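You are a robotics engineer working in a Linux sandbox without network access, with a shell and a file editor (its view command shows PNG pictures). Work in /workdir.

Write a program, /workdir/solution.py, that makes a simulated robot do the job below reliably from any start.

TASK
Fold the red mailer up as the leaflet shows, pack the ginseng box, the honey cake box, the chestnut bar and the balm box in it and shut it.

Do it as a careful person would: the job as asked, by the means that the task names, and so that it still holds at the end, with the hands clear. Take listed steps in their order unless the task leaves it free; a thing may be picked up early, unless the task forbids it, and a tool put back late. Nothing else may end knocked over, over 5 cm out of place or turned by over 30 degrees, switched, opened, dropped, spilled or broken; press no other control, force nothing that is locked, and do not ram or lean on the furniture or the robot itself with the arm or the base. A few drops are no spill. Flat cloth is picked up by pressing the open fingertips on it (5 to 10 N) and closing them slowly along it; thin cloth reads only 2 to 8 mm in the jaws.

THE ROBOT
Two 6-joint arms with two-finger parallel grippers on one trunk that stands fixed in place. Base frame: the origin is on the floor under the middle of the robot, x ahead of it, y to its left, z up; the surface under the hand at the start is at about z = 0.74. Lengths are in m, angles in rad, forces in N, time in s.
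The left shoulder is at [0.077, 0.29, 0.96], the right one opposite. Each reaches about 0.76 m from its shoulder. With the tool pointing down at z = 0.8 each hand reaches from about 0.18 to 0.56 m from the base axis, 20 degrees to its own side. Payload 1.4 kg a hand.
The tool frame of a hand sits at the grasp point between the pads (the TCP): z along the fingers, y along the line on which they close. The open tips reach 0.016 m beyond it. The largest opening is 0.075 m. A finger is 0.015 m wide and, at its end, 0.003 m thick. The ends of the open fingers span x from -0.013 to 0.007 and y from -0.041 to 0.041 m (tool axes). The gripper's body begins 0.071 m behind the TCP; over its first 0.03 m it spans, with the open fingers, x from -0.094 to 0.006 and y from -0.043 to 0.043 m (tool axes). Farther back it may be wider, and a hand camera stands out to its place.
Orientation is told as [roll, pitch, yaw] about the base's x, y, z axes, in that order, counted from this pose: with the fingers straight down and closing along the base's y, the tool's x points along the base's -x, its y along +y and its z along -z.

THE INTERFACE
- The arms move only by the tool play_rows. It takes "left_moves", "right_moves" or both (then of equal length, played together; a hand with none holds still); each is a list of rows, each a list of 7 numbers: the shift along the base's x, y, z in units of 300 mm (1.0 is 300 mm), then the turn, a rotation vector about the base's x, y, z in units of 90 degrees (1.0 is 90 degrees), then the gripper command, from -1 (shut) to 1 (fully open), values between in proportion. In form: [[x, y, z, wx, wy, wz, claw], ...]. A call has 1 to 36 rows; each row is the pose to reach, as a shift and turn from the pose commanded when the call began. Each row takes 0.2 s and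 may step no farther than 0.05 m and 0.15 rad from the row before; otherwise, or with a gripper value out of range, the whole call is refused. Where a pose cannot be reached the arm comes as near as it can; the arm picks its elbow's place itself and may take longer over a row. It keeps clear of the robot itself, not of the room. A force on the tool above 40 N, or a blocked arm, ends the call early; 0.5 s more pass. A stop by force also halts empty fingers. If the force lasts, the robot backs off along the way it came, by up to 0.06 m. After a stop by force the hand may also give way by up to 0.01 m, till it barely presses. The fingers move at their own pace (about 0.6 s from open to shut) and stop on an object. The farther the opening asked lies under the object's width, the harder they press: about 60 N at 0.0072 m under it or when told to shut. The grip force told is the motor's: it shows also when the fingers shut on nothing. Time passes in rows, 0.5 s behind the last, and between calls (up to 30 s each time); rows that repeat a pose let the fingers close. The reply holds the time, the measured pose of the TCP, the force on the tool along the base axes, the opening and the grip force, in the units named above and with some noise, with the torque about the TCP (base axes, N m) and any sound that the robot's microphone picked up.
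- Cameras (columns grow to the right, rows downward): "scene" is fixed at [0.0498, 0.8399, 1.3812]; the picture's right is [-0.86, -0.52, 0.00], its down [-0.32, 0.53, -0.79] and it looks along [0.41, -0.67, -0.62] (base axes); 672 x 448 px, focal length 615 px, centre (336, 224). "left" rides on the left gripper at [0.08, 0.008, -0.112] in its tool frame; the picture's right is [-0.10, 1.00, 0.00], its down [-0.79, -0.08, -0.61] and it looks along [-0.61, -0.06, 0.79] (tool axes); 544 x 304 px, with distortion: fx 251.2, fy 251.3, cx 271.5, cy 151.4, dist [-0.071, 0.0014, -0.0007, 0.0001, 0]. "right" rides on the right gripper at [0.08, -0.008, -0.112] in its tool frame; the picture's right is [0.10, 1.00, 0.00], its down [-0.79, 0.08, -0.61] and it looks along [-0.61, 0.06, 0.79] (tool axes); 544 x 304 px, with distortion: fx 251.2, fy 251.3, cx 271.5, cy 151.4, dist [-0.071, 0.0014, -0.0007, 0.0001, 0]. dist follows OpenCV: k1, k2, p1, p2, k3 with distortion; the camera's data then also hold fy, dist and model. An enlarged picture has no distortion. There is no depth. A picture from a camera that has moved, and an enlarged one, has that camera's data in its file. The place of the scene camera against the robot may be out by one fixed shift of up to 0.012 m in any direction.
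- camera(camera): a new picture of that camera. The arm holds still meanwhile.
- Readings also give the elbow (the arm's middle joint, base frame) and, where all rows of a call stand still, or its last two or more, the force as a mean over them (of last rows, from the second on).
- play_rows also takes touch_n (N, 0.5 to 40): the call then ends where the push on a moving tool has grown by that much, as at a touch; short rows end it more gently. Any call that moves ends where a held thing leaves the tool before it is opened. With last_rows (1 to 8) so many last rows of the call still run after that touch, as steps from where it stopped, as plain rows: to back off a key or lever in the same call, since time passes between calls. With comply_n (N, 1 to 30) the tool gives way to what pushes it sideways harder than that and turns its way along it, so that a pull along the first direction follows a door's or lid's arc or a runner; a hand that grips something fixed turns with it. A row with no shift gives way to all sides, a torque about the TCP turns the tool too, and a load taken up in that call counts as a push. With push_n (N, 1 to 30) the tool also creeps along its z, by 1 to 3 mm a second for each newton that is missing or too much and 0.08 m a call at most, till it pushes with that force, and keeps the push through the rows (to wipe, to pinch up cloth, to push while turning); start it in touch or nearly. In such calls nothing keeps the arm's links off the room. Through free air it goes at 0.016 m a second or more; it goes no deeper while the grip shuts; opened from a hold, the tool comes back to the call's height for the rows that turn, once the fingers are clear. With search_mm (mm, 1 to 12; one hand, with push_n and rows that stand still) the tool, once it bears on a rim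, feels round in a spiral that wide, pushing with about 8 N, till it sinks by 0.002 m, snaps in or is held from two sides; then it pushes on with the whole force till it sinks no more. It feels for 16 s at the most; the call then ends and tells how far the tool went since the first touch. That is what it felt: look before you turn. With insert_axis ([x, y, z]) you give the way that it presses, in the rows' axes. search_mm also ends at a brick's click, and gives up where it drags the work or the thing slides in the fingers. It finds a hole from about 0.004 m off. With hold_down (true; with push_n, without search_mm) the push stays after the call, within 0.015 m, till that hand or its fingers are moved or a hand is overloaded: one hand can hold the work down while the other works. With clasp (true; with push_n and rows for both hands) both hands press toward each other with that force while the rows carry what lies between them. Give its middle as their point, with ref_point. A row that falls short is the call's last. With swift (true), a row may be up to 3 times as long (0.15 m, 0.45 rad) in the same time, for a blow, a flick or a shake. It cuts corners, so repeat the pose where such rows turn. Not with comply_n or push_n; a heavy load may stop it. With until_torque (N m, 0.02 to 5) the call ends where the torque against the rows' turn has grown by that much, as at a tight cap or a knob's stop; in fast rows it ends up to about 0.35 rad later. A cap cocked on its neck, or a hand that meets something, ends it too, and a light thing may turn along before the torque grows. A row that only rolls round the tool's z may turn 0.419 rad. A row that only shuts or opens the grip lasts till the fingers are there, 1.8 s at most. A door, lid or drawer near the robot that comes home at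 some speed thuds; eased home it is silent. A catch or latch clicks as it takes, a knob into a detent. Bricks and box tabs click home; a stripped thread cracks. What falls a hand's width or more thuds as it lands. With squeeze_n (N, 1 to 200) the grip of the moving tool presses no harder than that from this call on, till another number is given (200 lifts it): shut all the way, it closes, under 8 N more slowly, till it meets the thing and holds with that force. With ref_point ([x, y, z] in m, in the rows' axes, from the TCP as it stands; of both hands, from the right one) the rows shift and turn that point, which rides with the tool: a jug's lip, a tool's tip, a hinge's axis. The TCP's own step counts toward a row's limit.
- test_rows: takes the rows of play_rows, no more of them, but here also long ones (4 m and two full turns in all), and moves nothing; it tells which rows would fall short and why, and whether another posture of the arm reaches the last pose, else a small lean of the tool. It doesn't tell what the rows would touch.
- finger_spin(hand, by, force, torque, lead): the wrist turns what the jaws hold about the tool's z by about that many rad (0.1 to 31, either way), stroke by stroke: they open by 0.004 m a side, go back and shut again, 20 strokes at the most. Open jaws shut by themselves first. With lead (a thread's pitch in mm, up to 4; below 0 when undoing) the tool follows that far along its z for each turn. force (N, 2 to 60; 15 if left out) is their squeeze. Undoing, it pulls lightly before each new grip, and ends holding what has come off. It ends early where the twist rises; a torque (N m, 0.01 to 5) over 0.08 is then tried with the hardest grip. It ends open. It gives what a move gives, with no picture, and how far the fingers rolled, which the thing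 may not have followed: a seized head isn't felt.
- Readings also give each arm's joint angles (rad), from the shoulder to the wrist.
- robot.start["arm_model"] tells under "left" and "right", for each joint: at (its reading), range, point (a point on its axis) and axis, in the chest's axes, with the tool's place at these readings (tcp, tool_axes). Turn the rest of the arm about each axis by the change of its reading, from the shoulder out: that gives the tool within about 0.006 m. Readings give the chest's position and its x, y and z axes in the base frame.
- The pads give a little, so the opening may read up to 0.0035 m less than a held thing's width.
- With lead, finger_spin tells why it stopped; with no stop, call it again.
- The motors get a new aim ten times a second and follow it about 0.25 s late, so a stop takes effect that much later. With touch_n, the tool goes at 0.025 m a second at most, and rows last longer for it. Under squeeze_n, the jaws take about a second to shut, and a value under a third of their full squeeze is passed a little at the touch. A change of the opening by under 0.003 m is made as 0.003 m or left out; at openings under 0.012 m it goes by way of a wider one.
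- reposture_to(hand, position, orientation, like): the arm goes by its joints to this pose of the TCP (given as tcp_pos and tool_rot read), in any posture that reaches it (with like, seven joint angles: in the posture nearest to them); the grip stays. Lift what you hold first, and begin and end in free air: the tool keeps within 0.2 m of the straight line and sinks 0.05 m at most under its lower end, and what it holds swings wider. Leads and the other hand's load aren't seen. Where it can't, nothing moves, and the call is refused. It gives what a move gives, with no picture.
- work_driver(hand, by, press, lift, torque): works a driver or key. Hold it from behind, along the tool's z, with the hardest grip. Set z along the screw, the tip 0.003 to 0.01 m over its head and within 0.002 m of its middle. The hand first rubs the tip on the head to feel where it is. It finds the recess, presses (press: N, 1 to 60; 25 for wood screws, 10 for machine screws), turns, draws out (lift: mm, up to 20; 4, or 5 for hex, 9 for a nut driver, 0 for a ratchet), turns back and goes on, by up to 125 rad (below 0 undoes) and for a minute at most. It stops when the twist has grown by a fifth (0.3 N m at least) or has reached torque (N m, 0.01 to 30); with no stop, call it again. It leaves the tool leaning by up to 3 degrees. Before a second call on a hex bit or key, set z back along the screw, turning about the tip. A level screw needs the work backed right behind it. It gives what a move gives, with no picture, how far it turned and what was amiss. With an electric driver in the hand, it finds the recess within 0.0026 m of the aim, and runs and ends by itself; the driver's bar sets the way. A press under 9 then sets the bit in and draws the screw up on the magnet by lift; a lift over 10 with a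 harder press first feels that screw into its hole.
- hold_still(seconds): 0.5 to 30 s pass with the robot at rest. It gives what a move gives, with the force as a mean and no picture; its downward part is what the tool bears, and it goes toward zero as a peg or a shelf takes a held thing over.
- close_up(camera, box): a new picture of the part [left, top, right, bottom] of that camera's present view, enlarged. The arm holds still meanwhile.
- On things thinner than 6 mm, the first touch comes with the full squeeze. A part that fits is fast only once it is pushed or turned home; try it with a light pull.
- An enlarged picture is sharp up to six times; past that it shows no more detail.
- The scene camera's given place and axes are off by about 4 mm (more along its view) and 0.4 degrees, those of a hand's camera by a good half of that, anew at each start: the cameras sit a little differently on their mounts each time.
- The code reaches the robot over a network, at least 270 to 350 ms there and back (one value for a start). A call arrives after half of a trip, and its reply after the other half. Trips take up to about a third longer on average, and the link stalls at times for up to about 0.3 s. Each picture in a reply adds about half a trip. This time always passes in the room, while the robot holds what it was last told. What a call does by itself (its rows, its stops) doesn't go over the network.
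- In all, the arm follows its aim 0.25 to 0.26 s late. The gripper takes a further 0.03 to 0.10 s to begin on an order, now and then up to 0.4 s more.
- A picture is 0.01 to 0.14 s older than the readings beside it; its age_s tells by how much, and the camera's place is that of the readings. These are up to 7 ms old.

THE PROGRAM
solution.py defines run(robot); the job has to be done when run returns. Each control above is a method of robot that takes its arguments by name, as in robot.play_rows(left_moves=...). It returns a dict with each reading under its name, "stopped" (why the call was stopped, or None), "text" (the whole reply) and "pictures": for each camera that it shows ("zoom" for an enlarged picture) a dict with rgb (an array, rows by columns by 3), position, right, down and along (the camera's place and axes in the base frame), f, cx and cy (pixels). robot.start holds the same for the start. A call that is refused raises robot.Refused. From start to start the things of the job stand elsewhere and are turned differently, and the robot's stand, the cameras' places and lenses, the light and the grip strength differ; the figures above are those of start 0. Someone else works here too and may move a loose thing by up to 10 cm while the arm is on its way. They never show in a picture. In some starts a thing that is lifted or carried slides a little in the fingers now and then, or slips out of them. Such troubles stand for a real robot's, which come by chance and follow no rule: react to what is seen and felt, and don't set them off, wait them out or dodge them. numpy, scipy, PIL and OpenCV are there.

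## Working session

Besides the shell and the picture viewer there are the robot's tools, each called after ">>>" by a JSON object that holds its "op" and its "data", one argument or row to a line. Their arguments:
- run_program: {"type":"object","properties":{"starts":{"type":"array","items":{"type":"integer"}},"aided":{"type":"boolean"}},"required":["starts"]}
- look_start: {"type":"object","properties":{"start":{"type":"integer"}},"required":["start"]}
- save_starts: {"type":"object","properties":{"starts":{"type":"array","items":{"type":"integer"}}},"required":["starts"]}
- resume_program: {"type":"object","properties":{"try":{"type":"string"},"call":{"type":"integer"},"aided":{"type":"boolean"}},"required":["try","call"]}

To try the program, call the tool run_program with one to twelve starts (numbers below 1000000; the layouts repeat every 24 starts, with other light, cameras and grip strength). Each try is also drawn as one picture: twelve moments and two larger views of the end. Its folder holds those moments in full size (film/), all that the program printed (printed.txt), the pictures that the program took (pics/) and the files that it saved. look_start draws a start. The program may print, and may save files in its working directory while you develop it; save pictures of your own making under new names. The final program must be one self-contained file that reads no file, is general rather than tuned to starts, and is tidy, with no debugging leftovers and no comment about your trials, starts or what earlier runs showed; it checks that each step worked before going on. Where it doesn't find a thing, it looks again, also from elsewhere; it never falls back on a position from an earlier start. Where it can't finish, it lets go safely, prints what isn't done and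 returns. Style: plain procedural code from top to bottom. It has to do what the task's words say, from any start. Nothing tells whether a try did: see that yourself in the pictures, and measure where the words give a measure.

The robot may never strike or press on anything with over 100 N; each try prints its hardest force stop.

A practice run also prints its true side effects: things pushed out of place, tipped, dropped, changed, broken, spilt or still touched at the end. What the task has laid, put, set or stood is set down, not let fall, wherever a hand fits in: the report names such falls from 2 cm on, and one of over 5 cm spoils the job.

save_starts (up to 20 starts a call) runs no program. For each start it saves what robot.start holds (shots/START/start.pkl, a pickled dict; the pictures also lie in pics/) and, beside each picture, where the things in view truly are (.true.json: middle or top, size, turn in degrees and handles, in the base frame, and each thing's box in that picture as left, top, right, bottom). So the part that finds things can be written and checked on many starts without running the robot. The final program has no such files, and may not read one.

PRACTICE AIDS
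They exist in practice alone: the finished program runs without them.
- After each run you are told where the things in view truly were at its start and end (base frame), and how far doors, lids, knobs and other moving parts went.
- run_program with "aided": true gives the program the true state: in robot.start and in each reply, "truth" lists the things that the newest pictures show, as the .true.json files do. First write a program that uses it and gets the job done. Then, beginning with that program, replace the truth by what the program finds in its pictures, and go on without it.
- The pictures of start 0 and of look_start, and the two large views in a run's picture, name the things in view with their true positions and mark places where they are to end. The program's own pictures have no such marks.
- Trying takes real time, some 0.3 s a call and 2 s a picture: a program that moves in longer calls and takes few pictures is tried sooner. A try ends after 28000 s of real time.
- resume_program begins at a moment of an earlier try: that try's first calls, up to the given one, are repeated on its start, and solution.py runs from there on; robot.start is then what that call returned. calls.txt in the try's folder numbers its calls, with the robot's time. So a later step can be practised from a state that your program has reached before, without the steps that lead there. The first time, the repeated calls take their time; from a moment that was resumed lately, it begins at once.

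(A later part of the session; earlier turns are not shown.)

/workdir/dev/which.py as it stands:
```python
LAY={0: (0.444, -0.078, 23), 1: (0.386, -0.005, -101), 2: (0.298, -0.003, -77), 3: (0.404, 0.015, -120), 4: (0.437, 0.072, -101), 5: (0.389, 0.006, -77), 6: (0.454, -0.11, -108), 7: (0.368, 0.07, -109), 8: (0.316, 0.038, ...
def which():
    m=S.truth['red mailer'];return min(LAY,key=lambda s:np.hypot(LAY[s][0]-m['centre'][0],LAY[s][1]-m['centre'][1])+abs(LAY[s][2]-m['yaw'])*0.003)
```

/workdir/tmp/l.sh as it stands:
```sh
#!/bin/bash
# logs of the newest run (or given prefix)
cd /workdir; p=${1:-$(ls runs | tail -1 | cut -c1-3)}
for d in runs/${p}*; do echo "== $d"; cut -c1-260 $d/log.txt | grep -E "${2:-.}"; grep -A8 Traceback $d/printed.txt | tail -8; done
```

```bash
cd /workdir
tmp/l.sh | cut -c1-150 | grep -v '^look' | head -70 | paste - - - - - - | cut -c1-330; ls runs/054_start24
```

```text
== runs/054_start24	layout 0 [ 0.4 -0.1 23. ]	blank 0.8155079 [ 0.4 -0.1 22. ]	survey [123, 183, 88, 138, 87, 88, 99, 91, 161, 74, 140, 155, 115, 133, 114, 256, 105, 227, 78, 185, 85, 97]	tie [-0.1 -4.2  0.4] [-0.2  0.4  0.1  0.7  2.4 -2.6] [-0.3 -0.   0.2 -0.3  1.9 -0.3]	survey #32   |M[0. 0. 1.] 0
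== runs/054_start25	layout 1 [   0.4   -0.  -101. ]	blank 0.74896634 [  0.4  -0.  -98. ]	survey [198, 232, 145, 129, 122, 129, 97, 135, 156, 104, 205, 229, 168, 162, 159, 171, 176, 175, 165, 217, 118, 142]	tie [-3.3 -1.2 -0.3] [ 0.4  0.4  0.1 -0.1 -2.3 -0.7] [-0.3  0.1  0.5  1.8  1.2 -0.6]	survey #32   |M[0. 0. 1.] 0
== runs/054_start26	layout 2 [  0.3  -0.  -77. ]	blank 0.77877873 [  0.3  -0.  -78. ]	survey [165, 157, 115, 129, 76, 69, 142, 125, 153, 73, 160, 131, 138, 128, 148, 172, 153, 172, 205, 166, 130, 132]	tie [0.4 2.8 0.3] [ 0.1  0.1  0.4 -0.5 -0.1 -0.4] [-0.1  0.6  0.7  2.1  0.6 -1.7]	survey #32   |M[ 0. -0.  1.] 0
== runs/054_start28	layout 4 [   0.4    0.1 -101. ]	blank 0.67074245 [  0.4   0.1 -98. ]	survey [246, 250, 137, 146, 79, 81, 144, 172, 163, 171, 247, 256, 166, 169, 146, 177, 165, 180, 175, 224, 128, 117]	tie [1.1 3.3 0.7] [ 0.   0.1  0.  -2.7  1.1 -2. ] [ 0.2  0.8  0.7  2.  -1.1 -1.7]	survey #32   |M[0. 0. 1.] 0
== runs/054_start30	layout 6 [   0.5   -0.1 -108. ]	blank 0.61990136 [   0.4   -0.1 -110. ]	survey [156, 222, 148, 172, 46, 96, 285, 132, 215, 266, 224, 250, 188, 209, 121, 104, 164, 145, 184, 212, 93, 144]	tie [-1.3 -5.2  0.1] [ 0.1  0.8  0.  -0.6 -1.5 -3.2] [ 0.3 -0.2  0.  -2.8 -1.8 -0. ]	survey #32   |M[0. 0. 1.] 0
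== runs/054_start31	layout 7 [   0.4    0.1 -109. ]	blank 0.7437709 [   0.4    0.1 -110. ]	survey [219, 228, 129, 164, 108, 89, 196, 162, 156, 93, 186, 211, 168, 175, 139, 157, 150, 153, 146, 233, 122, 150]	tie [ 2.4 -6.8  0.5] [-0.1  0.1  0.3  2.1  1.2  2. ] [-0.4  0.3 -0.1 -4.5  2.7 -3.1]	survey #32   |M[0. 0. 1.] 0
== runs/054_start34	layout 10 [  0.4  -0.1 -61. ]	blank 0.8063786 [  0.4  -0.1 -58. ]	survey [159, 204, 113, 170, 38, 91, 93, 110, 217, 97, 224, 194, 173, 160, 170, 140, 163, 181, 203, 172, 126, 140]	tie [0.5 4.1 0.3] [-0.   0.2 -0.2 -2.2  0.5 -3. ] [-0.  -0.   0.3  1.6  1.3  2.1]	survey #32   |M[0. 0. 1.] 0
== runs/054_start39	layout 15 [   0.4   -0.1 -108. ]	blank 0.8379577 [   0.4   -0.1 -106. ]	survey [202, 204, 154, 155, 41, 126, 327, 138, 253, 327, 257, 244, 182, 183, 160, 139, 174, 181, 199, 214, 121, 152]	tie [ 0.  -3.1  0.4] [ 0.1  0.6 -0.3 -1.6  0.3  3.2] [ 0.   0.  -0.1  0.8 -0.2 -0.3]	survey #32   |M[0. 0. 1.] 0
== runs/054_start42	layout 18 [  0.3  -0.1 -85. ]	blank 0.7590969 [  0.3  -0.1 -86. ]	survey [118, 188, 110, 137, 51, 134, 315, 160, 192, 314, 130, 172, 141, 153, 199, 151, 205, 131, 171, 172, 114, 120]	tie [-0.2  1.  -0.5] [-0.2  0.6  0.2  1.7  1.2 -1.4] [ 0.3  0.1  0.4  4.3 -1.3  2.1]	survey #32   |M[0. 0. 1.] 0
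== runs/054_start44	layout 20 [   0.4    0.  -106. ]	blank 0.81121606 [   0.4    0.1 -106. ]	survey [223, 234, 144, 144, 81, 92, 61, 156, 151, 64, 241, 235, 180, 172, 165, 166, 174, 178, 202, 205, 156, 152]	tie [ 0.3  3.2 -0.3] [-0.3  0.2 -0.4 -4.6 -0.9  6.1] [ 0.   0.2 -0.1 -0.5 -0.9  0.5]	survey #32   |M[0. 0. 1.] 0
== runs/054_start45	layout 21 [   0.5   -0.2 -114. ]	blank 0.7573123 [   0.5   -0.2 -114. ]	survey [146, 199, 134, 243, 0, 211, 323, 150, 181, 323, 206, 192, 145, 195, 123, 84, 205, 137, 222, 195, 80, 191]	tie [ 0.4 -4.4 -0.7] [-0.3  0.2 -0.2  3.8  1.6  2.8] [ 0.3  0.1  0.2  1.8 -2.2 -2.1]	survey #32   |M[0. 0. 1.] 0
== runs/054_start46	layout 22 [  0.4  -0.2 -74. ]	blank 0.81605023 [  0.4  -0.2 -74. ]	survey [130, 208, 78, 189, 29, 205, 124, 142, 270, 242, 150, 181, 133, 171, 238, 135, 271, 126, 212, 132, 98, 131]		
cal.pkl
calls.txt
film
film.png
log.txt
pics
printed.txt
rec.idx
rec.pkl
solution.py
v002_left.pkl
v003_right.pkl
v005_left.pkl
v006_right.pkl
v008_left.pkl
v009_right.pkl
v010_scene.pkl
v012_left.pkl
v013_right.pkl
v014_scene.pkl
v016_left.pkl
v017_right.pkl
v019_left.pkl
v020_right.pkl
v022_left.pkl
v023_right.pkl
v025_left.pkl
v026_right.pkl
v028_left.pkl
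v029_right.pkl
v031_left.pkl
v032_right.pkl
v035_left.pkl
v036_right.pkl
v038_left.pkl
v039_right.pkl
```

```bash
cd /workdir && ls && wc -l src/*.py dev/*.py && cat b.sh
```

```text
__pycache__
b.sh
dev
mk.sh
pics
runs
shots
solution.py
src
start0
tmp
   303 src/10_lib.py
    44 src/15_model.py
   251 src/20_see.py
   326 src/30_fold.py
    53 src/40_pack.py
   127 src/50_shut.py
   117 dev/base.py
    23 dev/c1.py
     7 dev/coll.py
    19 dev/e1.py
     3 dev/e2.py
    39 dev/e3.py
    47 dev/e4.py
    54 dev/e5.py
     8 dev/e6.py
    22 dev/e7.py
    94 dev/geo.py
   109 dev/harness.py
    24 dev/kin.py
    46 dev/mock.py
    12 dev/r1.py
    16 dev/r10.py
    13 dev/r2.py
    19 dev/r3.py
    22 dev/r4.py
    17 dev/r5.py
     5 dev/r6.py
    17 dev/r7.py
    37 dev/r8.py
    13 dev/r9.py
    21 dev/state.py
     3 dev/which.py
  1911 total
#!/bin/bash
# build solution.py from src + harness + experiment, then dry-run it (always!)
cd /workdir; cat src/*.py dev/harness.py dev/which.py "$1" > solution.py; python3 -m py_compile solution.py && python3 dev/mock.py ${2:-0.415} ${3:--0.005} ${4:--101} 2>&1 | tail -${5:-25}
```

```bash
cd /workdir && cat src/10_lib.py src/15_model.py
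```

```text
import re

import numpy as np
import cv2
from scipy.linalg import block_diag
from scipy.spatial.transform import Rotation

HANDS = ('left', 'right')
OTHER = {'left': 'right', 'right': 'left'}
SIDE = {'left': -1, 'right': 1}       # sign of u on each hand's side of the mailer
DOWN = np.diag([-1., 1., -1.])        # tool axes at roll = pitch = yaw = 0
UP = np.array([0., 0., 1.])
TABLE = 0.74
TIP = 0.016                           # fingertips beyond the TCP
PALM = -0.071                         # the gripper's body, behind it


class S:
    """What is known about the robot and the mailer at present."""
    robot = reply = None
    read, sent = {}, {}                       # (position, axes) by the motors: as measured and as commanded
    pos, rot, force, gap = {}, {}, {}, {}     # measured, with the arms' errors taken out
    aim = {}                                  # commanded (position, axes, opening), likewise
    errors = {'left': np.zeros(18), 'right': np.zeros(18), 'scene': np.zeros(6)}
    doubt = None                              # root of the errors' covariance
    pressing = {}                             # for a hand that keeps up a push: its pose at rest and its aim
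    origin = axes = None                      # the mailer's frame
    folds = {}                                # the angles of its panels, in degrees


class Failed(Exception):
    """A step that could not be brought to an end."""


def sin(degrees):
    return np.sin(np.radians(degrees))


def cos(degrees):
    return np.cos(np.radians(degrees))


def tan(degrees):
    return np.tan(np.radians(degrees))


def turn(vector):
    return cv2.Rodrigues(np.asarray(vector, float))[0]


def yawed(degrees):
    return turn([0, 0, np.radians(degrees)])


def rotvec(matrix):
    return Rotation.from_matrix(matrix).as_rotvec()


def unit(vector):
    return np.asarray(vector, float) / np.linalg.norm(vector)


# ---------------------------------------------------------------- the arms

def joint_lines(hand, position, axes):
    """A point on each joint's axis and its direction, from the shoulder out, for a pose of the tool."""
    foot, wrist = np.array([0.06, -0.3 * SIDE[hand], 0.96]), position - axes @ (0.0439, 0, 0.1663)
    ahead = unit((wrist - foot) * (1, 1, 0))
    across = np.array([-ahead[1], ahead[0], 0])
    link = unit(axes[:, 2] - across * (across @ axes[:, 2]))
    shoulder, pitch = foot + 0.02 * ahead, wrist - 0.074 * link
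    span = np.linalg.norm(pitch - shoulder)
    rise = np.arccos(min(1, (0.264 ** 2 + span ** 2 - 0.2522 ** 2) / (2 * 0.264 * span)))
    elbow = shoulder + turn(-rise * across) @ (pitch - shoulder) * 0.264 / span
    return [(foot, UP), (shoulder, across), (elbow, across), (pitch, across), (wrist, np.cross(link, across)), (wrist, axes[:, 2])]


MIDDLE = {hand: np.array([0.35, -0.15 * SIDE[hand], 0.85]) for hand in HANDS}
MIDDLE_LINES = {hand: joint_lines(hand, MIDDLE[hand], DOWN) for hand in HANDS}


def true_pose(hand, position, axes, errors=None, lines=None):
    """Where the tool is when the motors read a pose. The errors are the joints' offsets, a turn and a shift of the arm."""
    errors, middle = S.errors[hand] if errors is None else errors, MIDDLE[hand]
    lines = lines or joint_lines(hand, position, axes)
    for i in reversed(range(6)):
        (pivot, axis), (middle_pivot, middle_axis) = lines[i], MIDDLE_LINES[hand][i]
        spin = turn(axis * errors[i])
        position, axes = pivot + spin @ (position - pivot), spin @ axes
        middle = middle_pivot + turn(middle_axis * errors[i]) @ (middle - middle_pivot)
    spin = turn(errors[6:9])
    return MIDDLE[hand] + errors[9:12] + spin @ (position - middle), spin @ axes


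def motor_pose(hand, position, axes):
    """What the motors have to read for the tool to be in a pose."""
    guess = position, axes
    for _ in range(3):
        reached = true_pose(hand, *guess)
        guess = guess[0] + position - reached[0], guess[1] @ reached[1].T @ axes
    return guess[0], turn(rotvec(guess[1]))


# ---------------------------------------------------------------- moving

def note(reply):
    S.reply = reply
    for hand in HANDS:
        if hand + '_tcp_pos' in reply:
            S.read[hand] = np.array(reply[hand + '_tcp_pos']), Rotation.from_euler('xyz', reply[hand + '_tool_rot']).as_matrix() @ DOWN
            S.pos[hand], S.rot[hand] = true_pose(hand, *S.read[hand])
            S.force[hand] = np.array(reply[hand + '_ft_force'])
            S.gap[hand] = reply[hand + '_opening'] * 1000
    return reply


def aim_here(hand):
    S.sent[hand], S.aim[hand] = S.read[hand], (S.pos[hand], S.rot[hand], S.aim[hand][2])


def make_rows(paths, step, swing):
    """Cuts the hands' waypoints into equally many short steps."""
    rows = {hand: [S.aim[hand]] for hand in paths}
    for i in range(max(map(len, paths.values()))):
        legs, count = {}, 1
        for hand, path in paths.items():
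            start = rows[hand][-1]
            goal = [a if b is None else b for a, b in zip(start, path[min(i, len(path) - 1)])]
            shift, spin = goal[0] - start[0], rotvec(goal[1] @ start[1].T)
            legs[hand] = start, shift, spin, goal[2] - start[2]
            count = max(count, int(np.ceil(max(np.linalg.norm(shift) * 1000 / step, np.linalg.norm(spin) / swing))))
        for hand, (start, shift, spin, widen) in legs.items():
            for s in np.arange(1, count + 1) / count:
                rows[hand].append((start[0] + shift * s, turn(spin * s) @ start[1], start[2] + widen * s))
    return {hand: poses[1:] for hand, poses in rows.items()}


def move(step=45, swing=0.13, rest=0, carrying=False, retries=4, **options):
    """Plays the waypoints given as left=[...] and right=[...]; False if the hands did not get to their end.

    It goes on after a stop that only tells of card leaving the jaws, or of a jolt to the hand that stands still.
    """
    rows = make_rows({hand: options.pop(hand) for hand in HANDS if hand in options}, step, swing)
    rows = {hand: poses + poses[-1:] * rest for hand, poses in rows.items()}
    orders = {hand: [(*motor_pose(hand, p, axes), gap) for p, axes, gap in poses] for hand, poses in rows.items()}
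    done, total = 0, len(next(iter(rows.values())))
    while done < total:
        count = min(36, total - done)
        for hand, poses in orders.items():
            turns = [np.linalg.norm(rotvec(axes @ S.sent[hand][1].T)) for _, axes, _ in poses[done:done + count]]
            count = next((i for i, angle in enumerate(turns) if angle > 2.9), count)
        moves = {hand + '_moves': [[*((p - S.sent[hand][0]) / 0.3).tolist(),
                                    *(rotvec(axes @ S.sent[hand][1].T) / (np.pi / 2)).tolist(),
                                    float(np.clip(gap / 37.5 - 1, -1, 1))]
                                   for p, axes, gap in poses[done:done + count]] for hand, poses in orders.items()}
        reply = note(S.robot.play_rows(**moves, **options))
        stop = reply['stopped'] or ''
        row = re.search(r'in row (\d+)', stop)
        done += min(count, int(row[1])) if row else count
        for hand, poses in rows.items():
            S.aim[hand], S.sent[hand] = poses[done - 1], orders[hand][done - 1][:2]
            S.pressing.pop(hand, None)
        if stop or 'out of reach' in reply['text']:
            for hand in HANDS if stop else rows:
                aim_here(hand)
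            pressing, S.pressing = S.pressing, {}
            if stop and pressing:
                move(**{hand: [aim] for hand, (_, aim) in pressing.items()}, step=10)
            S.pressing = pressing
            if not stop or not retries or 'changed by as much' in stop:
                return False
            if carrying if 'left the tool' in stop else any(hand + ' hand' in stop for hand in rows):
                return False
            return move(step, swing, 0, carrying, retries - 1, **{hand: poses[done - 1:] for hand, poses in rows.items()}, **options)
    return True


def go(hand, *path, **options):
    return move(**{hand: list(path)}, **options)


def travel(**paths):
    """Moves hands through free air, where they have to arrive."""
    for _ in range(3):
        if not move(**paths, rest=1):
            raise Failed('the way of a hand was blocked')
        astray = [hand for hand in paths if np.linalg.norm(lag(hand)) > 5.5]
        if not astray:
            return
        paths = {hand: [S.aim[hand]] for hand in astray}
        for hand in astray:
            aim_here(hand)


def wait(seconds):
    note(S.robot.hold_still(seconds=seconds))


def jaws(hand, gap, **options):
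    return go(hand, (None, None, gap), **options)


# ---------------------------------------------------------------- the mailer's frame
# Millimetres from the middle of the base: u to the right, v toward the lid, z up from the table.

def set_frame(x, y, yaw):
    S.origin, S.axes = np.array([x, y, TABLE]), yawed(yaw)


def frame():
    return np.array([*S.origin[:2], np.degrees(np.arctan2(S.axes[1, 0], S.axes[0, 0]))])


def world(points):
    return S.origin + np.asarray(points, float) @ S.axes.T / 1000


def local(position):
    return (position - S.origin) @ S.axes * 1000


def tool(along, edge):
    """Tool axes with the fingers along one direction and their straight edge toward another."""
    z = unit(along)
    x = unit(np.asarray(edge, float) - z * (z @ edge))
    return S.axes @ np.stack([x, np.cross(z, x), z], 1)


def leaning(hand, out=0, back=0, roll=0):
    """Tool axes that lean toward the hand's own side and toward the robot, by degrees.

    At roll 0 the fingers' straight edge faces the robot and the jaws shut along u; at 90 it faces the hand's own side.
    """
    return tool((-SIDE[hand] * tan(out), tan(back), -1), (SIDE[hand] * sin(roll), -cos(roll), 0))


def at(point, axes, gap=None, finger=0):
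    """The waypoint that has the middle between the fingertips (or, with finger = +-1, one of them) at a point."""
    aside = finger * gap / 2000 if finger else 0
    return world(point) - TIP * axes[:, 2] - aside * axes[:, 1], axes, gap


def strained(hand, waypoint, force, where=TIP):
    """The aim that makes the soft wrist exert a force (N, mailer's axes) while it stands at a waypoint."""
    position, axes, gap = waypoint
    force, end = S.axes @ force, position + where * axes[:, 2]
    lines = joint_lines(hand, position, axes)
    for (pivot, axis), stiffness in ((lines[4], 15), (lines[3], 14)):
        spin = turn(axis * (axis @ np.cross(end - pivot, force)) / stiffness)
        position, axes = pivot + spin @ (position - pivot), spin @ axes
    return position + force / 2200, axes, gap


def by(shift, hand, gap=None):
    """The waypoint that lies a shift away from the hand's present aim."""
    return S.aim[hand][0] + S.axes @ np.asarray(shift, float) / 1000, None, gap


def tip(hand, finger=0):
    return local(S.pos[hand] + S.rot[hand] @ (0, finger * S.gap[hand] / 2000, TIP))


def lag(hand):
    """How far the fingertips stay behind their aim."""
    return local(S.aim[hand][0] + TIP * S.aim[hand][1][:, 2]) - tip(hand)


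def follow(hand, waypoints, most=45, **options):
    """Takes the fingertips through waypoints against a load, aiming beyond each by what the soft wrist gives way."""
    beyond = lag(hand) * (1, 1, 0)
    for position, axes, gap in waypoints:
        if not go(hand, (position + S.axes @ beyond / 1000, axes, gap), **options):
            return False
        beyond = lag(hand) * (1, 1, 0)
        beyond *= min(1, most / (np.linalg.norm(beyond) + 1e-9))
    return True


def touch_down(hand, newtons=3, depth=-16, finger=0):
    """Lowers the hand till it touches; gives the height of the fingertips there."""
    go(hand, by((0, 0, depth - tip(hand, finger)[2]), hand), step=5, touch_n=newtons)
    return tip(hand, finger)[2]


def push(hand, force, rounds=2, where=TIP):
    """Presses on what the hand touches (N, mailer's axes), and keeps pressing till the hand is moved."""
    at_rest, asked = (S.pos[hand], S.rot[hand], None), np.array(force, float)
    for _ in range(rounds):
        go(hand, strained(hand, at_rest, asked, where), step=10, rest=1)
        missing = force + S.axes.T @ S.force[hand]
        if np.linalg.norm(missing) < 4:
            break
        asked += 0.8 * missing
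    S.pressing[hand] = at_rest, S.aim[hand]


def lift_off(*hands, height=45):
    """Ends a press without dragging what was pressed, and rises."""
    paths = {}
    for hand in hands:
        position, axes = S.pos[hand], S.rot[hand]
        paths[hand] = [(position + (0, 0, up / 1000), axes, None) for up in (2, 5, height)]
    move(**paths)


# ---------------------------------------------------------------- the mailer's shape

def both_halves(outline):
    return outline + [(-u, v) for u, v in outline[::-1]]


# name: (parent, a point of its crease, the way in which it leaves the crease, outline), all on the flat blank
PANELS = {
    'base': (None, None, None, both_halves([(108.3, -66.5), (108.3, 66.5)])),
    'front': ('base', (0, -66.5), (0, -1), both_halves([(0.1, -119), (6.5, -121), (10, -124.5), (12, -129.8), (105.5, -129.8), (105.5, -66.5)])),
    'back': ('base', (0, 66.5), (0, 1), both_halves([(105.5, 66.5), (105.5, 129.5)])),
    'lid': ('back', (0, 129.5), (0, 1), both_halves([(99.3, 129.5), (99.3, 259)])),
    'flap': ('lid', (0, 259), (0, 1), both_halves([(93.5, 259), (93.5, 297), (91.5, 304), (88, 309.5), (81, 314), (74, 315.8)])),
}
for side, s in SIDE.items():
    ear = [(105, 70.3), (165, 70.3), (168.7, 74), (168.7, 112), (144.5, 124.8), (105, 127.5)]
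    for name, parent, crease, outline in (
            ('front ear', 'front', 105, [(u, -v) for u, v in ear]),
            ('back ear', 'back', 105, ear),
            ('wing', 'lid', 97.5, [(97.5, 132), (109, 134), (116, 137.7), (123, 143.4), (135.5, 157.7), (149.3, 181),
                                   (152.4, 188.4), (152.4, 233.3), (97.5, 254)]),
            ('outer', 'base', 108.3, [(108.3, -68.3), (171.3, -68.3), (171.3, 68.3), (108.3, 68.3)]),
            ('top', side + ' outer', 171.3, [(171.3, -66), (178.1, -64), (178.1, 64), (171.3, 66)]),
            ('inner', side + ' top', 178.1, [(178.1, -64), (241, -61), (241, 61), (178.1, 64)])):
        PANELS[f'{side} {name}'] = parent, (s * crease, 0), (s, 0), [(s * u, v) for u, v in outline]


def panel_poses(folds):
    """The turn and shift that take each panel from the flat blank to its place, for fold angles in degrees."""
    poses = {'base': (np.eye(3), np.zeros(3))}
    for name, (parent, crease, way, _) in PANELS.items():
        if parent:
            axes, shift = poses[parent]
            spin, pivot = turn(np.cross((*way, 0), (0, 0, np.radians(folds.get(name, 0))))), np.array([*crease, 1.5])
            poses[name] = axes @ spin, shift + axes @ (pivot - spin @ pivot)
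    return poses


def outlines(folds):
    """The corners of every panel in the mailer's frame."""
    return {name: np.array([(u, v, 1.5) for u, v in PANELS[name][3]]) @ axes.T + shift
            for name, (axes, shift) in panel_poses(folds).items()}
```

```bash
cd /workdir && cat src/20_see.py
```

```text
# ---------------------------------------------------------------- seeing the mailer

def project(view, points):
    """Pixels of points that are given in a camera's own axes."""
    x, y = np.moveaxis(np.clip(points[..., :2] / np.maximum(points[..., 2:], 1e-3), -1.6, 1.6), -1, 0)
    k1, k2, p1, p2, k3 = view.get('dist', np.zeros(5))
    r2 = x * x + y * y
    radial = 1 + r2 * (k1 + r2 * (k2 + r2 * k3))
    x, y = x * radial + 2 * p1 * x * y + p2 * (r2 + 2 * x * x), y * radial + p1 * (r2 + 2 * y * y) + 2 * p2 * x * y
    return np.stack([view['cx'] + view['f'] * x, view['cy'] + view.get('fy', view['f']) * y], -1)


def sample(image, pixels):
    """The image at pixels of any shape; 0 outside it."""
    x, y = (pixels[..., i].reshape(-1, 1).astype(np.float32) for i in (0, 1))
    parts = [cv2.remap(image, x[i:i + 30000], y[i:i + 30000], cv2.INTER_LINEAR) for i in range(0, len(x), 30000)]
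    return np.concatenate(parts).reshape(pixels.shape[:-1] + image.shape[2:])


def ramp(values, zero, one):
    return np.clip((values - zero) / (one - zero), 0, 1)


def redness(rgb):
    """1 where a picture shows the red card, -1 where it surely does not, 0 where the dark robot may hide it."""
    r, g, b = np.moveaxis(cv2.GaussianBlur(rgb.astype(np.float32), (0, 0), 0.7), -1, 0)
    red = ramp(g / (r + 1), 0.66, 0.44) * ramp((g - b) / (np.maximum(r - b, 0) + 2), 0.42, 0.22)
    return (red * ramp(r, 20, 45) - (1 - red) * ramp(g, 50, 75)).astype(np.float32)


def rims(spacing=6):
    """Points along the edge of every panel, on the flat blank."""
    points = {}
    for name, (*_, outline) in PANELS.items():
        corners = np.array([(u, v, 1.5) for u, v in outline])
        points[name] = np.vstack([np.linspace(a, b, int(np.linalg.norm(b - a) / spacing) + 1, endpoint=False)
                                  for a, b in zip(corners, np.roll(corners, -1, 0))])
    return points


RIMS = rims()


def silhouette(view, eye, folds):
    """Points of the mailer's outline as a camera sees it, by panel: their flat places, pixels and outward normals."""
    position, axes = eye
    drawn, seen = np.zeros(view['red'].shape, np.uint8), {}
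    for name, (spin, shift) in panel_poses(folds).items():
        flat = RIMS[name] + (0, 0, 1.5 * np.sign((position - shift) @ spin[:, 2] - 1.5))
        points = (flat @ spin.T + shift - position) @ axes
        pixels = project(view, points)
        if (points[:, 2] > 20).any():
            cv2.fillPoly(drawn, [np.round(pixels * 16).astype(np.int32)], 1, shift=4)
            seen[name] = flat, pixels, (np.abs(points[:, :2]) < 1.3 * points[:, 2:]).all(1)
    found, size = {}, np.array(drawn.shape[::-1])
    for name, (flat, pixels, ahead) in seen.items():
        along = np.roll(pixels, -1, 0) - pixels
        middle = pixels + along / 2
        normal = along[:, ::-1] * (1, -1) / (np.linalg.norm(along, axis=1, keepdims=True) + 1e-9)
        normal *= np.sign((normal * middle).sum(1) @ np.linalg.norm(along, axis=1))
        free = sample(drawn, middle[:, None] + normal[:, None] * [[2.5], [4.5], [7]]).max(1) == 0
        keep = free & ahead & np.roll(ahead, -1) & ((middle > 3) & (middle < size - 4)).all(1)
        if keep.any():
            found[name] = (flat + np.roll(flat, -1, 0))[keep] / 2, middle[keep], normal[keep]
    return found


def find_edges(view, outline, reach):
    """For each point of an outline, the nearest step from red to not red along its normal."""
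    edges, steps = {}, np.arange(-reach - 4, reach + 5)
    for name, (flat, pixels, normal) in outline.items():
        profile = sample(view['red'], pixels[:, None] + normal[:, None] * steps[:, None])
        windows = np.lib.stride_tricks.sliding_window_view(profile, 9, 1)
        inner, outer = windows[..., :4].mean(2), -windows[..., 5:].mean(2)
        best = (np.minimum(inner, outer) + 0.3 * (inner + outer) - 0.3 * np.abs(steps[4:-4]) / reach).argmax(1)
        rows = np.arange(len(best))
        inner, outer = inner[rows, best, None], outer[rows, best, None]
        clear = np.minimum(inner, outer)[:, 0] > 0.4
        offset = steps[4:-4][best] + ramp(windows[rows, best], -outer.clip(0.4), inner.clip(0.4)).sum(1) - 4.5
        if clear.any():
            edges[name] = flat[clear], (pixels + normal * offset[:, None])[clear], normal[clear]
    return edges


def misfit(view, eye, poses, edges):
    """By how many pixels the mailer's outline misses the edges found for it."""
    if not edges:
        return np.zeros(0)
    points = np.vstack([flat @ poses[name][0].T + poses[name][1] for name, (flat, _, _) in edges.items()])
    pixels, normals = (np.vstack([edge[i] for edge in edges.values()]) for i in (1, 2))
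    return ((project(view, (points - eye[0]) @ eye[1]) - pixels) * normals).sum(1)


def fit(views, model, spread, reaches):
    """Finds the small corrections with which model(corrections) -> (cameras, folds) matches the pictures.

    spread is the root of their covariance beforehand. Gives them, their covariance, and how many points of the
    outline each picture shows in place.
    """
    x = np.zeros(len(spread))
    for reach in reaches:
        eyes, folds = model(spread @ x)
        edges = [find_edges(view, silhouette(view, eye, folds), reach) for view, eye in zip(views, eyes)]

        def errors(x):
            eyes, folds = model(spread @ x)
            poses = panel_poses(folds)
            return [misfit(view, eye, poses, found) for view, eye, found in zip(views, eyes, edges)]

        error = np.concatenate(errors(x))
        slopes = np.stack([(np.concatenate(errors(x + step)) - error) / 0.01 for step in np.eye(len(x)) * 0.01], 1)
        change = np.zeros(len(x))
        for scale in (reach, reach / 2, reach / 4, reach / 4):
            weight = 1 / (1 + ((error + slopes @ change) / scale) ** 2) ** 2 / (2 + reach / 3) ** 2
            normal = slopes.T @ (slopes * weight[:, None]) + np.eye(len(x))
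            change = -np.linalg.solve(normal, slopes.T @ (weight * error) + x)
        x += change
    return spread @ x, spread @ np.linalg.solve(normal, spread.T), [int((np.abs(e) < 2).sum()) for e in errors(x)]


def as_view(camera, picture):
    """A picture together with its camera's pose: on the tool for a hand's camera, in the room for the scene camera."""
    position, axes = picture['position'], np.stack([picture['right'], picture['down'], picture['along']], 1)
    view = dict(picture, camera=camera, mount=(position, axes))
    if camera in HANDS:
        tcp, tool_axes = S.read[camera]
        view.update(read=(tcp, tool_axes), lines=joint_lines(camera, tcp, tool_axes),
                    mount=((position - tcp) @ tool_axes, tool_axes.T @ axes))
    view['clear'], red = clear_of_arms(view), redness(picture['rgb'])
    view['red'] = np.maximum(red, red * view['clear'])
    return view


def clear_of_arms(view):
    """1 where a picture is not covered by an arm, else 0."""
    (position, axes), clear = camera_pose(view), np.ones(view['rgb'].shape[:2], np.float32)
    for hand in HANDS:
        foot, shoulder, elbow, pitch, wrist, _ = (point for point, _ in joint_lines(hand, S.pos[hand], S.rot[hand]))
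        limbs = [(foot - 0.08 * UP, shoulder, 0.06), (shoulder, elbow, 0.055), (elbow, pitch, 0.06)]
        if hand != view['camera']:
            tips, palm, eye = (S.pos[hand] + S.rot[hand] @ point for point in ((0, 0, 0), (-0.045, 0, -0.085), (0.085, 0, -0.118)))
            limbs += [(pitch, wrist, 0.05), (wrist, palm, 0.07), (palm, tips, 0.045), (palm, eye, 0.025)]
        for start, end, radius in limbs:
            points = (np.linspace(start, end, 14) - position) @ axes
            points = points[(np.abs(points[:, :2]) < 1.6 * points[:, 2:]).all(1)]
            for pixel, depth in zip(project(view, points).astype(int), points[:, 2]):
                cv2.circle(clear, pixel.tolist(), int(view['f'] * radius / depth), 0, -1)
    return clear


def picture(camera):
    return as_view(camera, S.robot.camera(camera=camera)['pictures'][camera])


def camera_pose(view, errors=None):
    errors = (errors or S.errors)[view['camera']]
    position, axes = view['mount'][0] + errors[-6:-3], turn(errors[-3:]) @ view['mount'][1]
    if view['camera'] in HANDS:
        tcp, tool_axes = true_pose(view['camera'], *view['read'], errors, view['lines'])
        position, axes = tcp + tool_axes @ position, tool_axes @ axes
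    return position, axes


def eye_of(pose, place=None):
    """A camera's pose in the frame of the mailer, which stands at a place (x, y, yaw)."""
    x, y, yaw = frame() if place is None else place
    axes = yawed(yaw)
    return (pose[0] - (x, y, TABLE)) @ axes * 1000, axes.T @ pose[1]


def calibrate(views, place_doubt=(0.015, 0.015, 3)):
    """Learns the errors of the arms and the cameras, and where the flat blank lies, from pictures of it."""
    arm = [0.012, 0.012, 0.012, 0.06, 0.035, 0.05] + [0.008] * 3 + [0.007] * 3 + [0.0022] * 3 + [0.004] * 3
    doubt = np.diag(arm + arm + [0.008] * 3 + [0.007] * 3) if S.doubt is None else S.doubt

    def corrected(x):
        return {name: S.errors[name] + part for name, part in zip(S.errors, np.split(x, (18, 36, 42)))}

    def model(x):
        errors = corrected(x)
        return [eye_of(camera_pose(view, errors), frame() + x[42:]) for view in views], {}

    x, covariance, found = fit(views, model, block_diag(doubt, np.diag(place_doubt)), (36, 28, 20, 14, 9, 5, 3, 3))
    S.errors, S.doubt = corrected(x), np.linalg.cholesky(covariance[:42, :42])
    set_frame(*(frame() + x[42:]))
    for hand in S.sent:
        S.aim[hand] = (*true_pose(hand, *S.sent[hand]), S.aim[hand][2])
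        S.pos[hand], S.rot[hand] = true_pose(hand, *S.read[hand])
    return found


def look(*loose, cameras=('scene',) + HANDS, doubt=(0.008, 0.008, 3)):
    """Finds anew where the partly folded mailer stands, and the angles of the panels named."""
    views = [picture(camera) for camera in cameras]
    return refit(views, loose, doubt)


def refit(views, loose, doubt=(0.008, 0.008, 3)):
    poses = [camera_pose(view) for view in views]

    def model(x):
        wobbles = x[3 + len(loose):].reshape(-1, 3)
        eyes = [eye_of((position, turn(wobble) @ axes), frame() + x[:3]) for (position, axes), wobble in zip(poses, wobbles)]
        return eyes, {**S.folds, **{name: S.folds.get(name, 0) + change for name, change in zip(loose, x[3:])}}

    x, covariance, found = fit(views, model, np.diag([*doubt] + [8] * len(loose) + [0.003] * 3 * len(views)), (24, 16, 10, 6, 4, 3))
    S.folds = model(x)[1]
    set_frame(*(frame() + x[:3]))
    return np.sqrt(np.diag(covariance))[:3 + len(loose)], found


# ---------------------------------------------------------------- the table from above

CELL = 0.004
GROUND = np.stack(np.meshgrid(np.arange(0.08, 1, CELL), np.arange(-0.85, 0.8, CELL), [TABLE], indexing='ij'), -1)[:, :, 0]


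def from_above(view, image, height=0):
    """An image that belongs to a view, laid out on the table or on a level above it; 0 where the camera does not see."""
    position, axes = camera_pose(view)
    return sample(image, project(view, (GROUND + height * UP - position) @ axes))


def stencil(polygons, yaw, reach):
    """Polygons (mm), turned by a yaw and drawn in the table's cells about the middle of a square."""
    drawn = np.zeros((2 * reach + 1, 2 * reach + 1), np.uint8)
    for corners in polygons:
        cells = np.asarray(corners, float)[:, :2] @ yawed(yaw)[:2, :2].T / 1000 / CELL + reach
        cv2.fillPoly(drawn, [np.round(cells[:, ::-1] * 16).astype(np.int32)], 1, shift=4)
    return drawn.astype(np.float32)


def against_surroundings(shape, width):
    """The filter that takes the mean within a shape less the mean in a band around it."""
    band = cv2.dilate(shape, np.ones((3, 3)), iterations=width) - shape
    return shape / shape.sum() - band / band.sum()


def find_blank(views):
    """Searches the whole table for the flat blank; gives the share of it that the best place explains."""
    red = np.stack([from_above(view, view['red']) for view in views])
    red, best = red.sum(0) / np.maximum(np.abs(red).sum(0), 0.5), (0, None)
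    for yaw in range(-270, 90, 4):
        match = cv2.filter2D(red, -1, against_surroundings(stencil(outlines({}).values(), yaw, 92), 8) / 2, borderType=cv2.BORDER_CONSTANT)
        if match.max() > best[0]:
            best = match.max(), (*GROUND.reshape(-1, 3)[match.argmax(), :2], yaw)
    if best[1]:
        set_frame(*best[1])
    return best[0]
```

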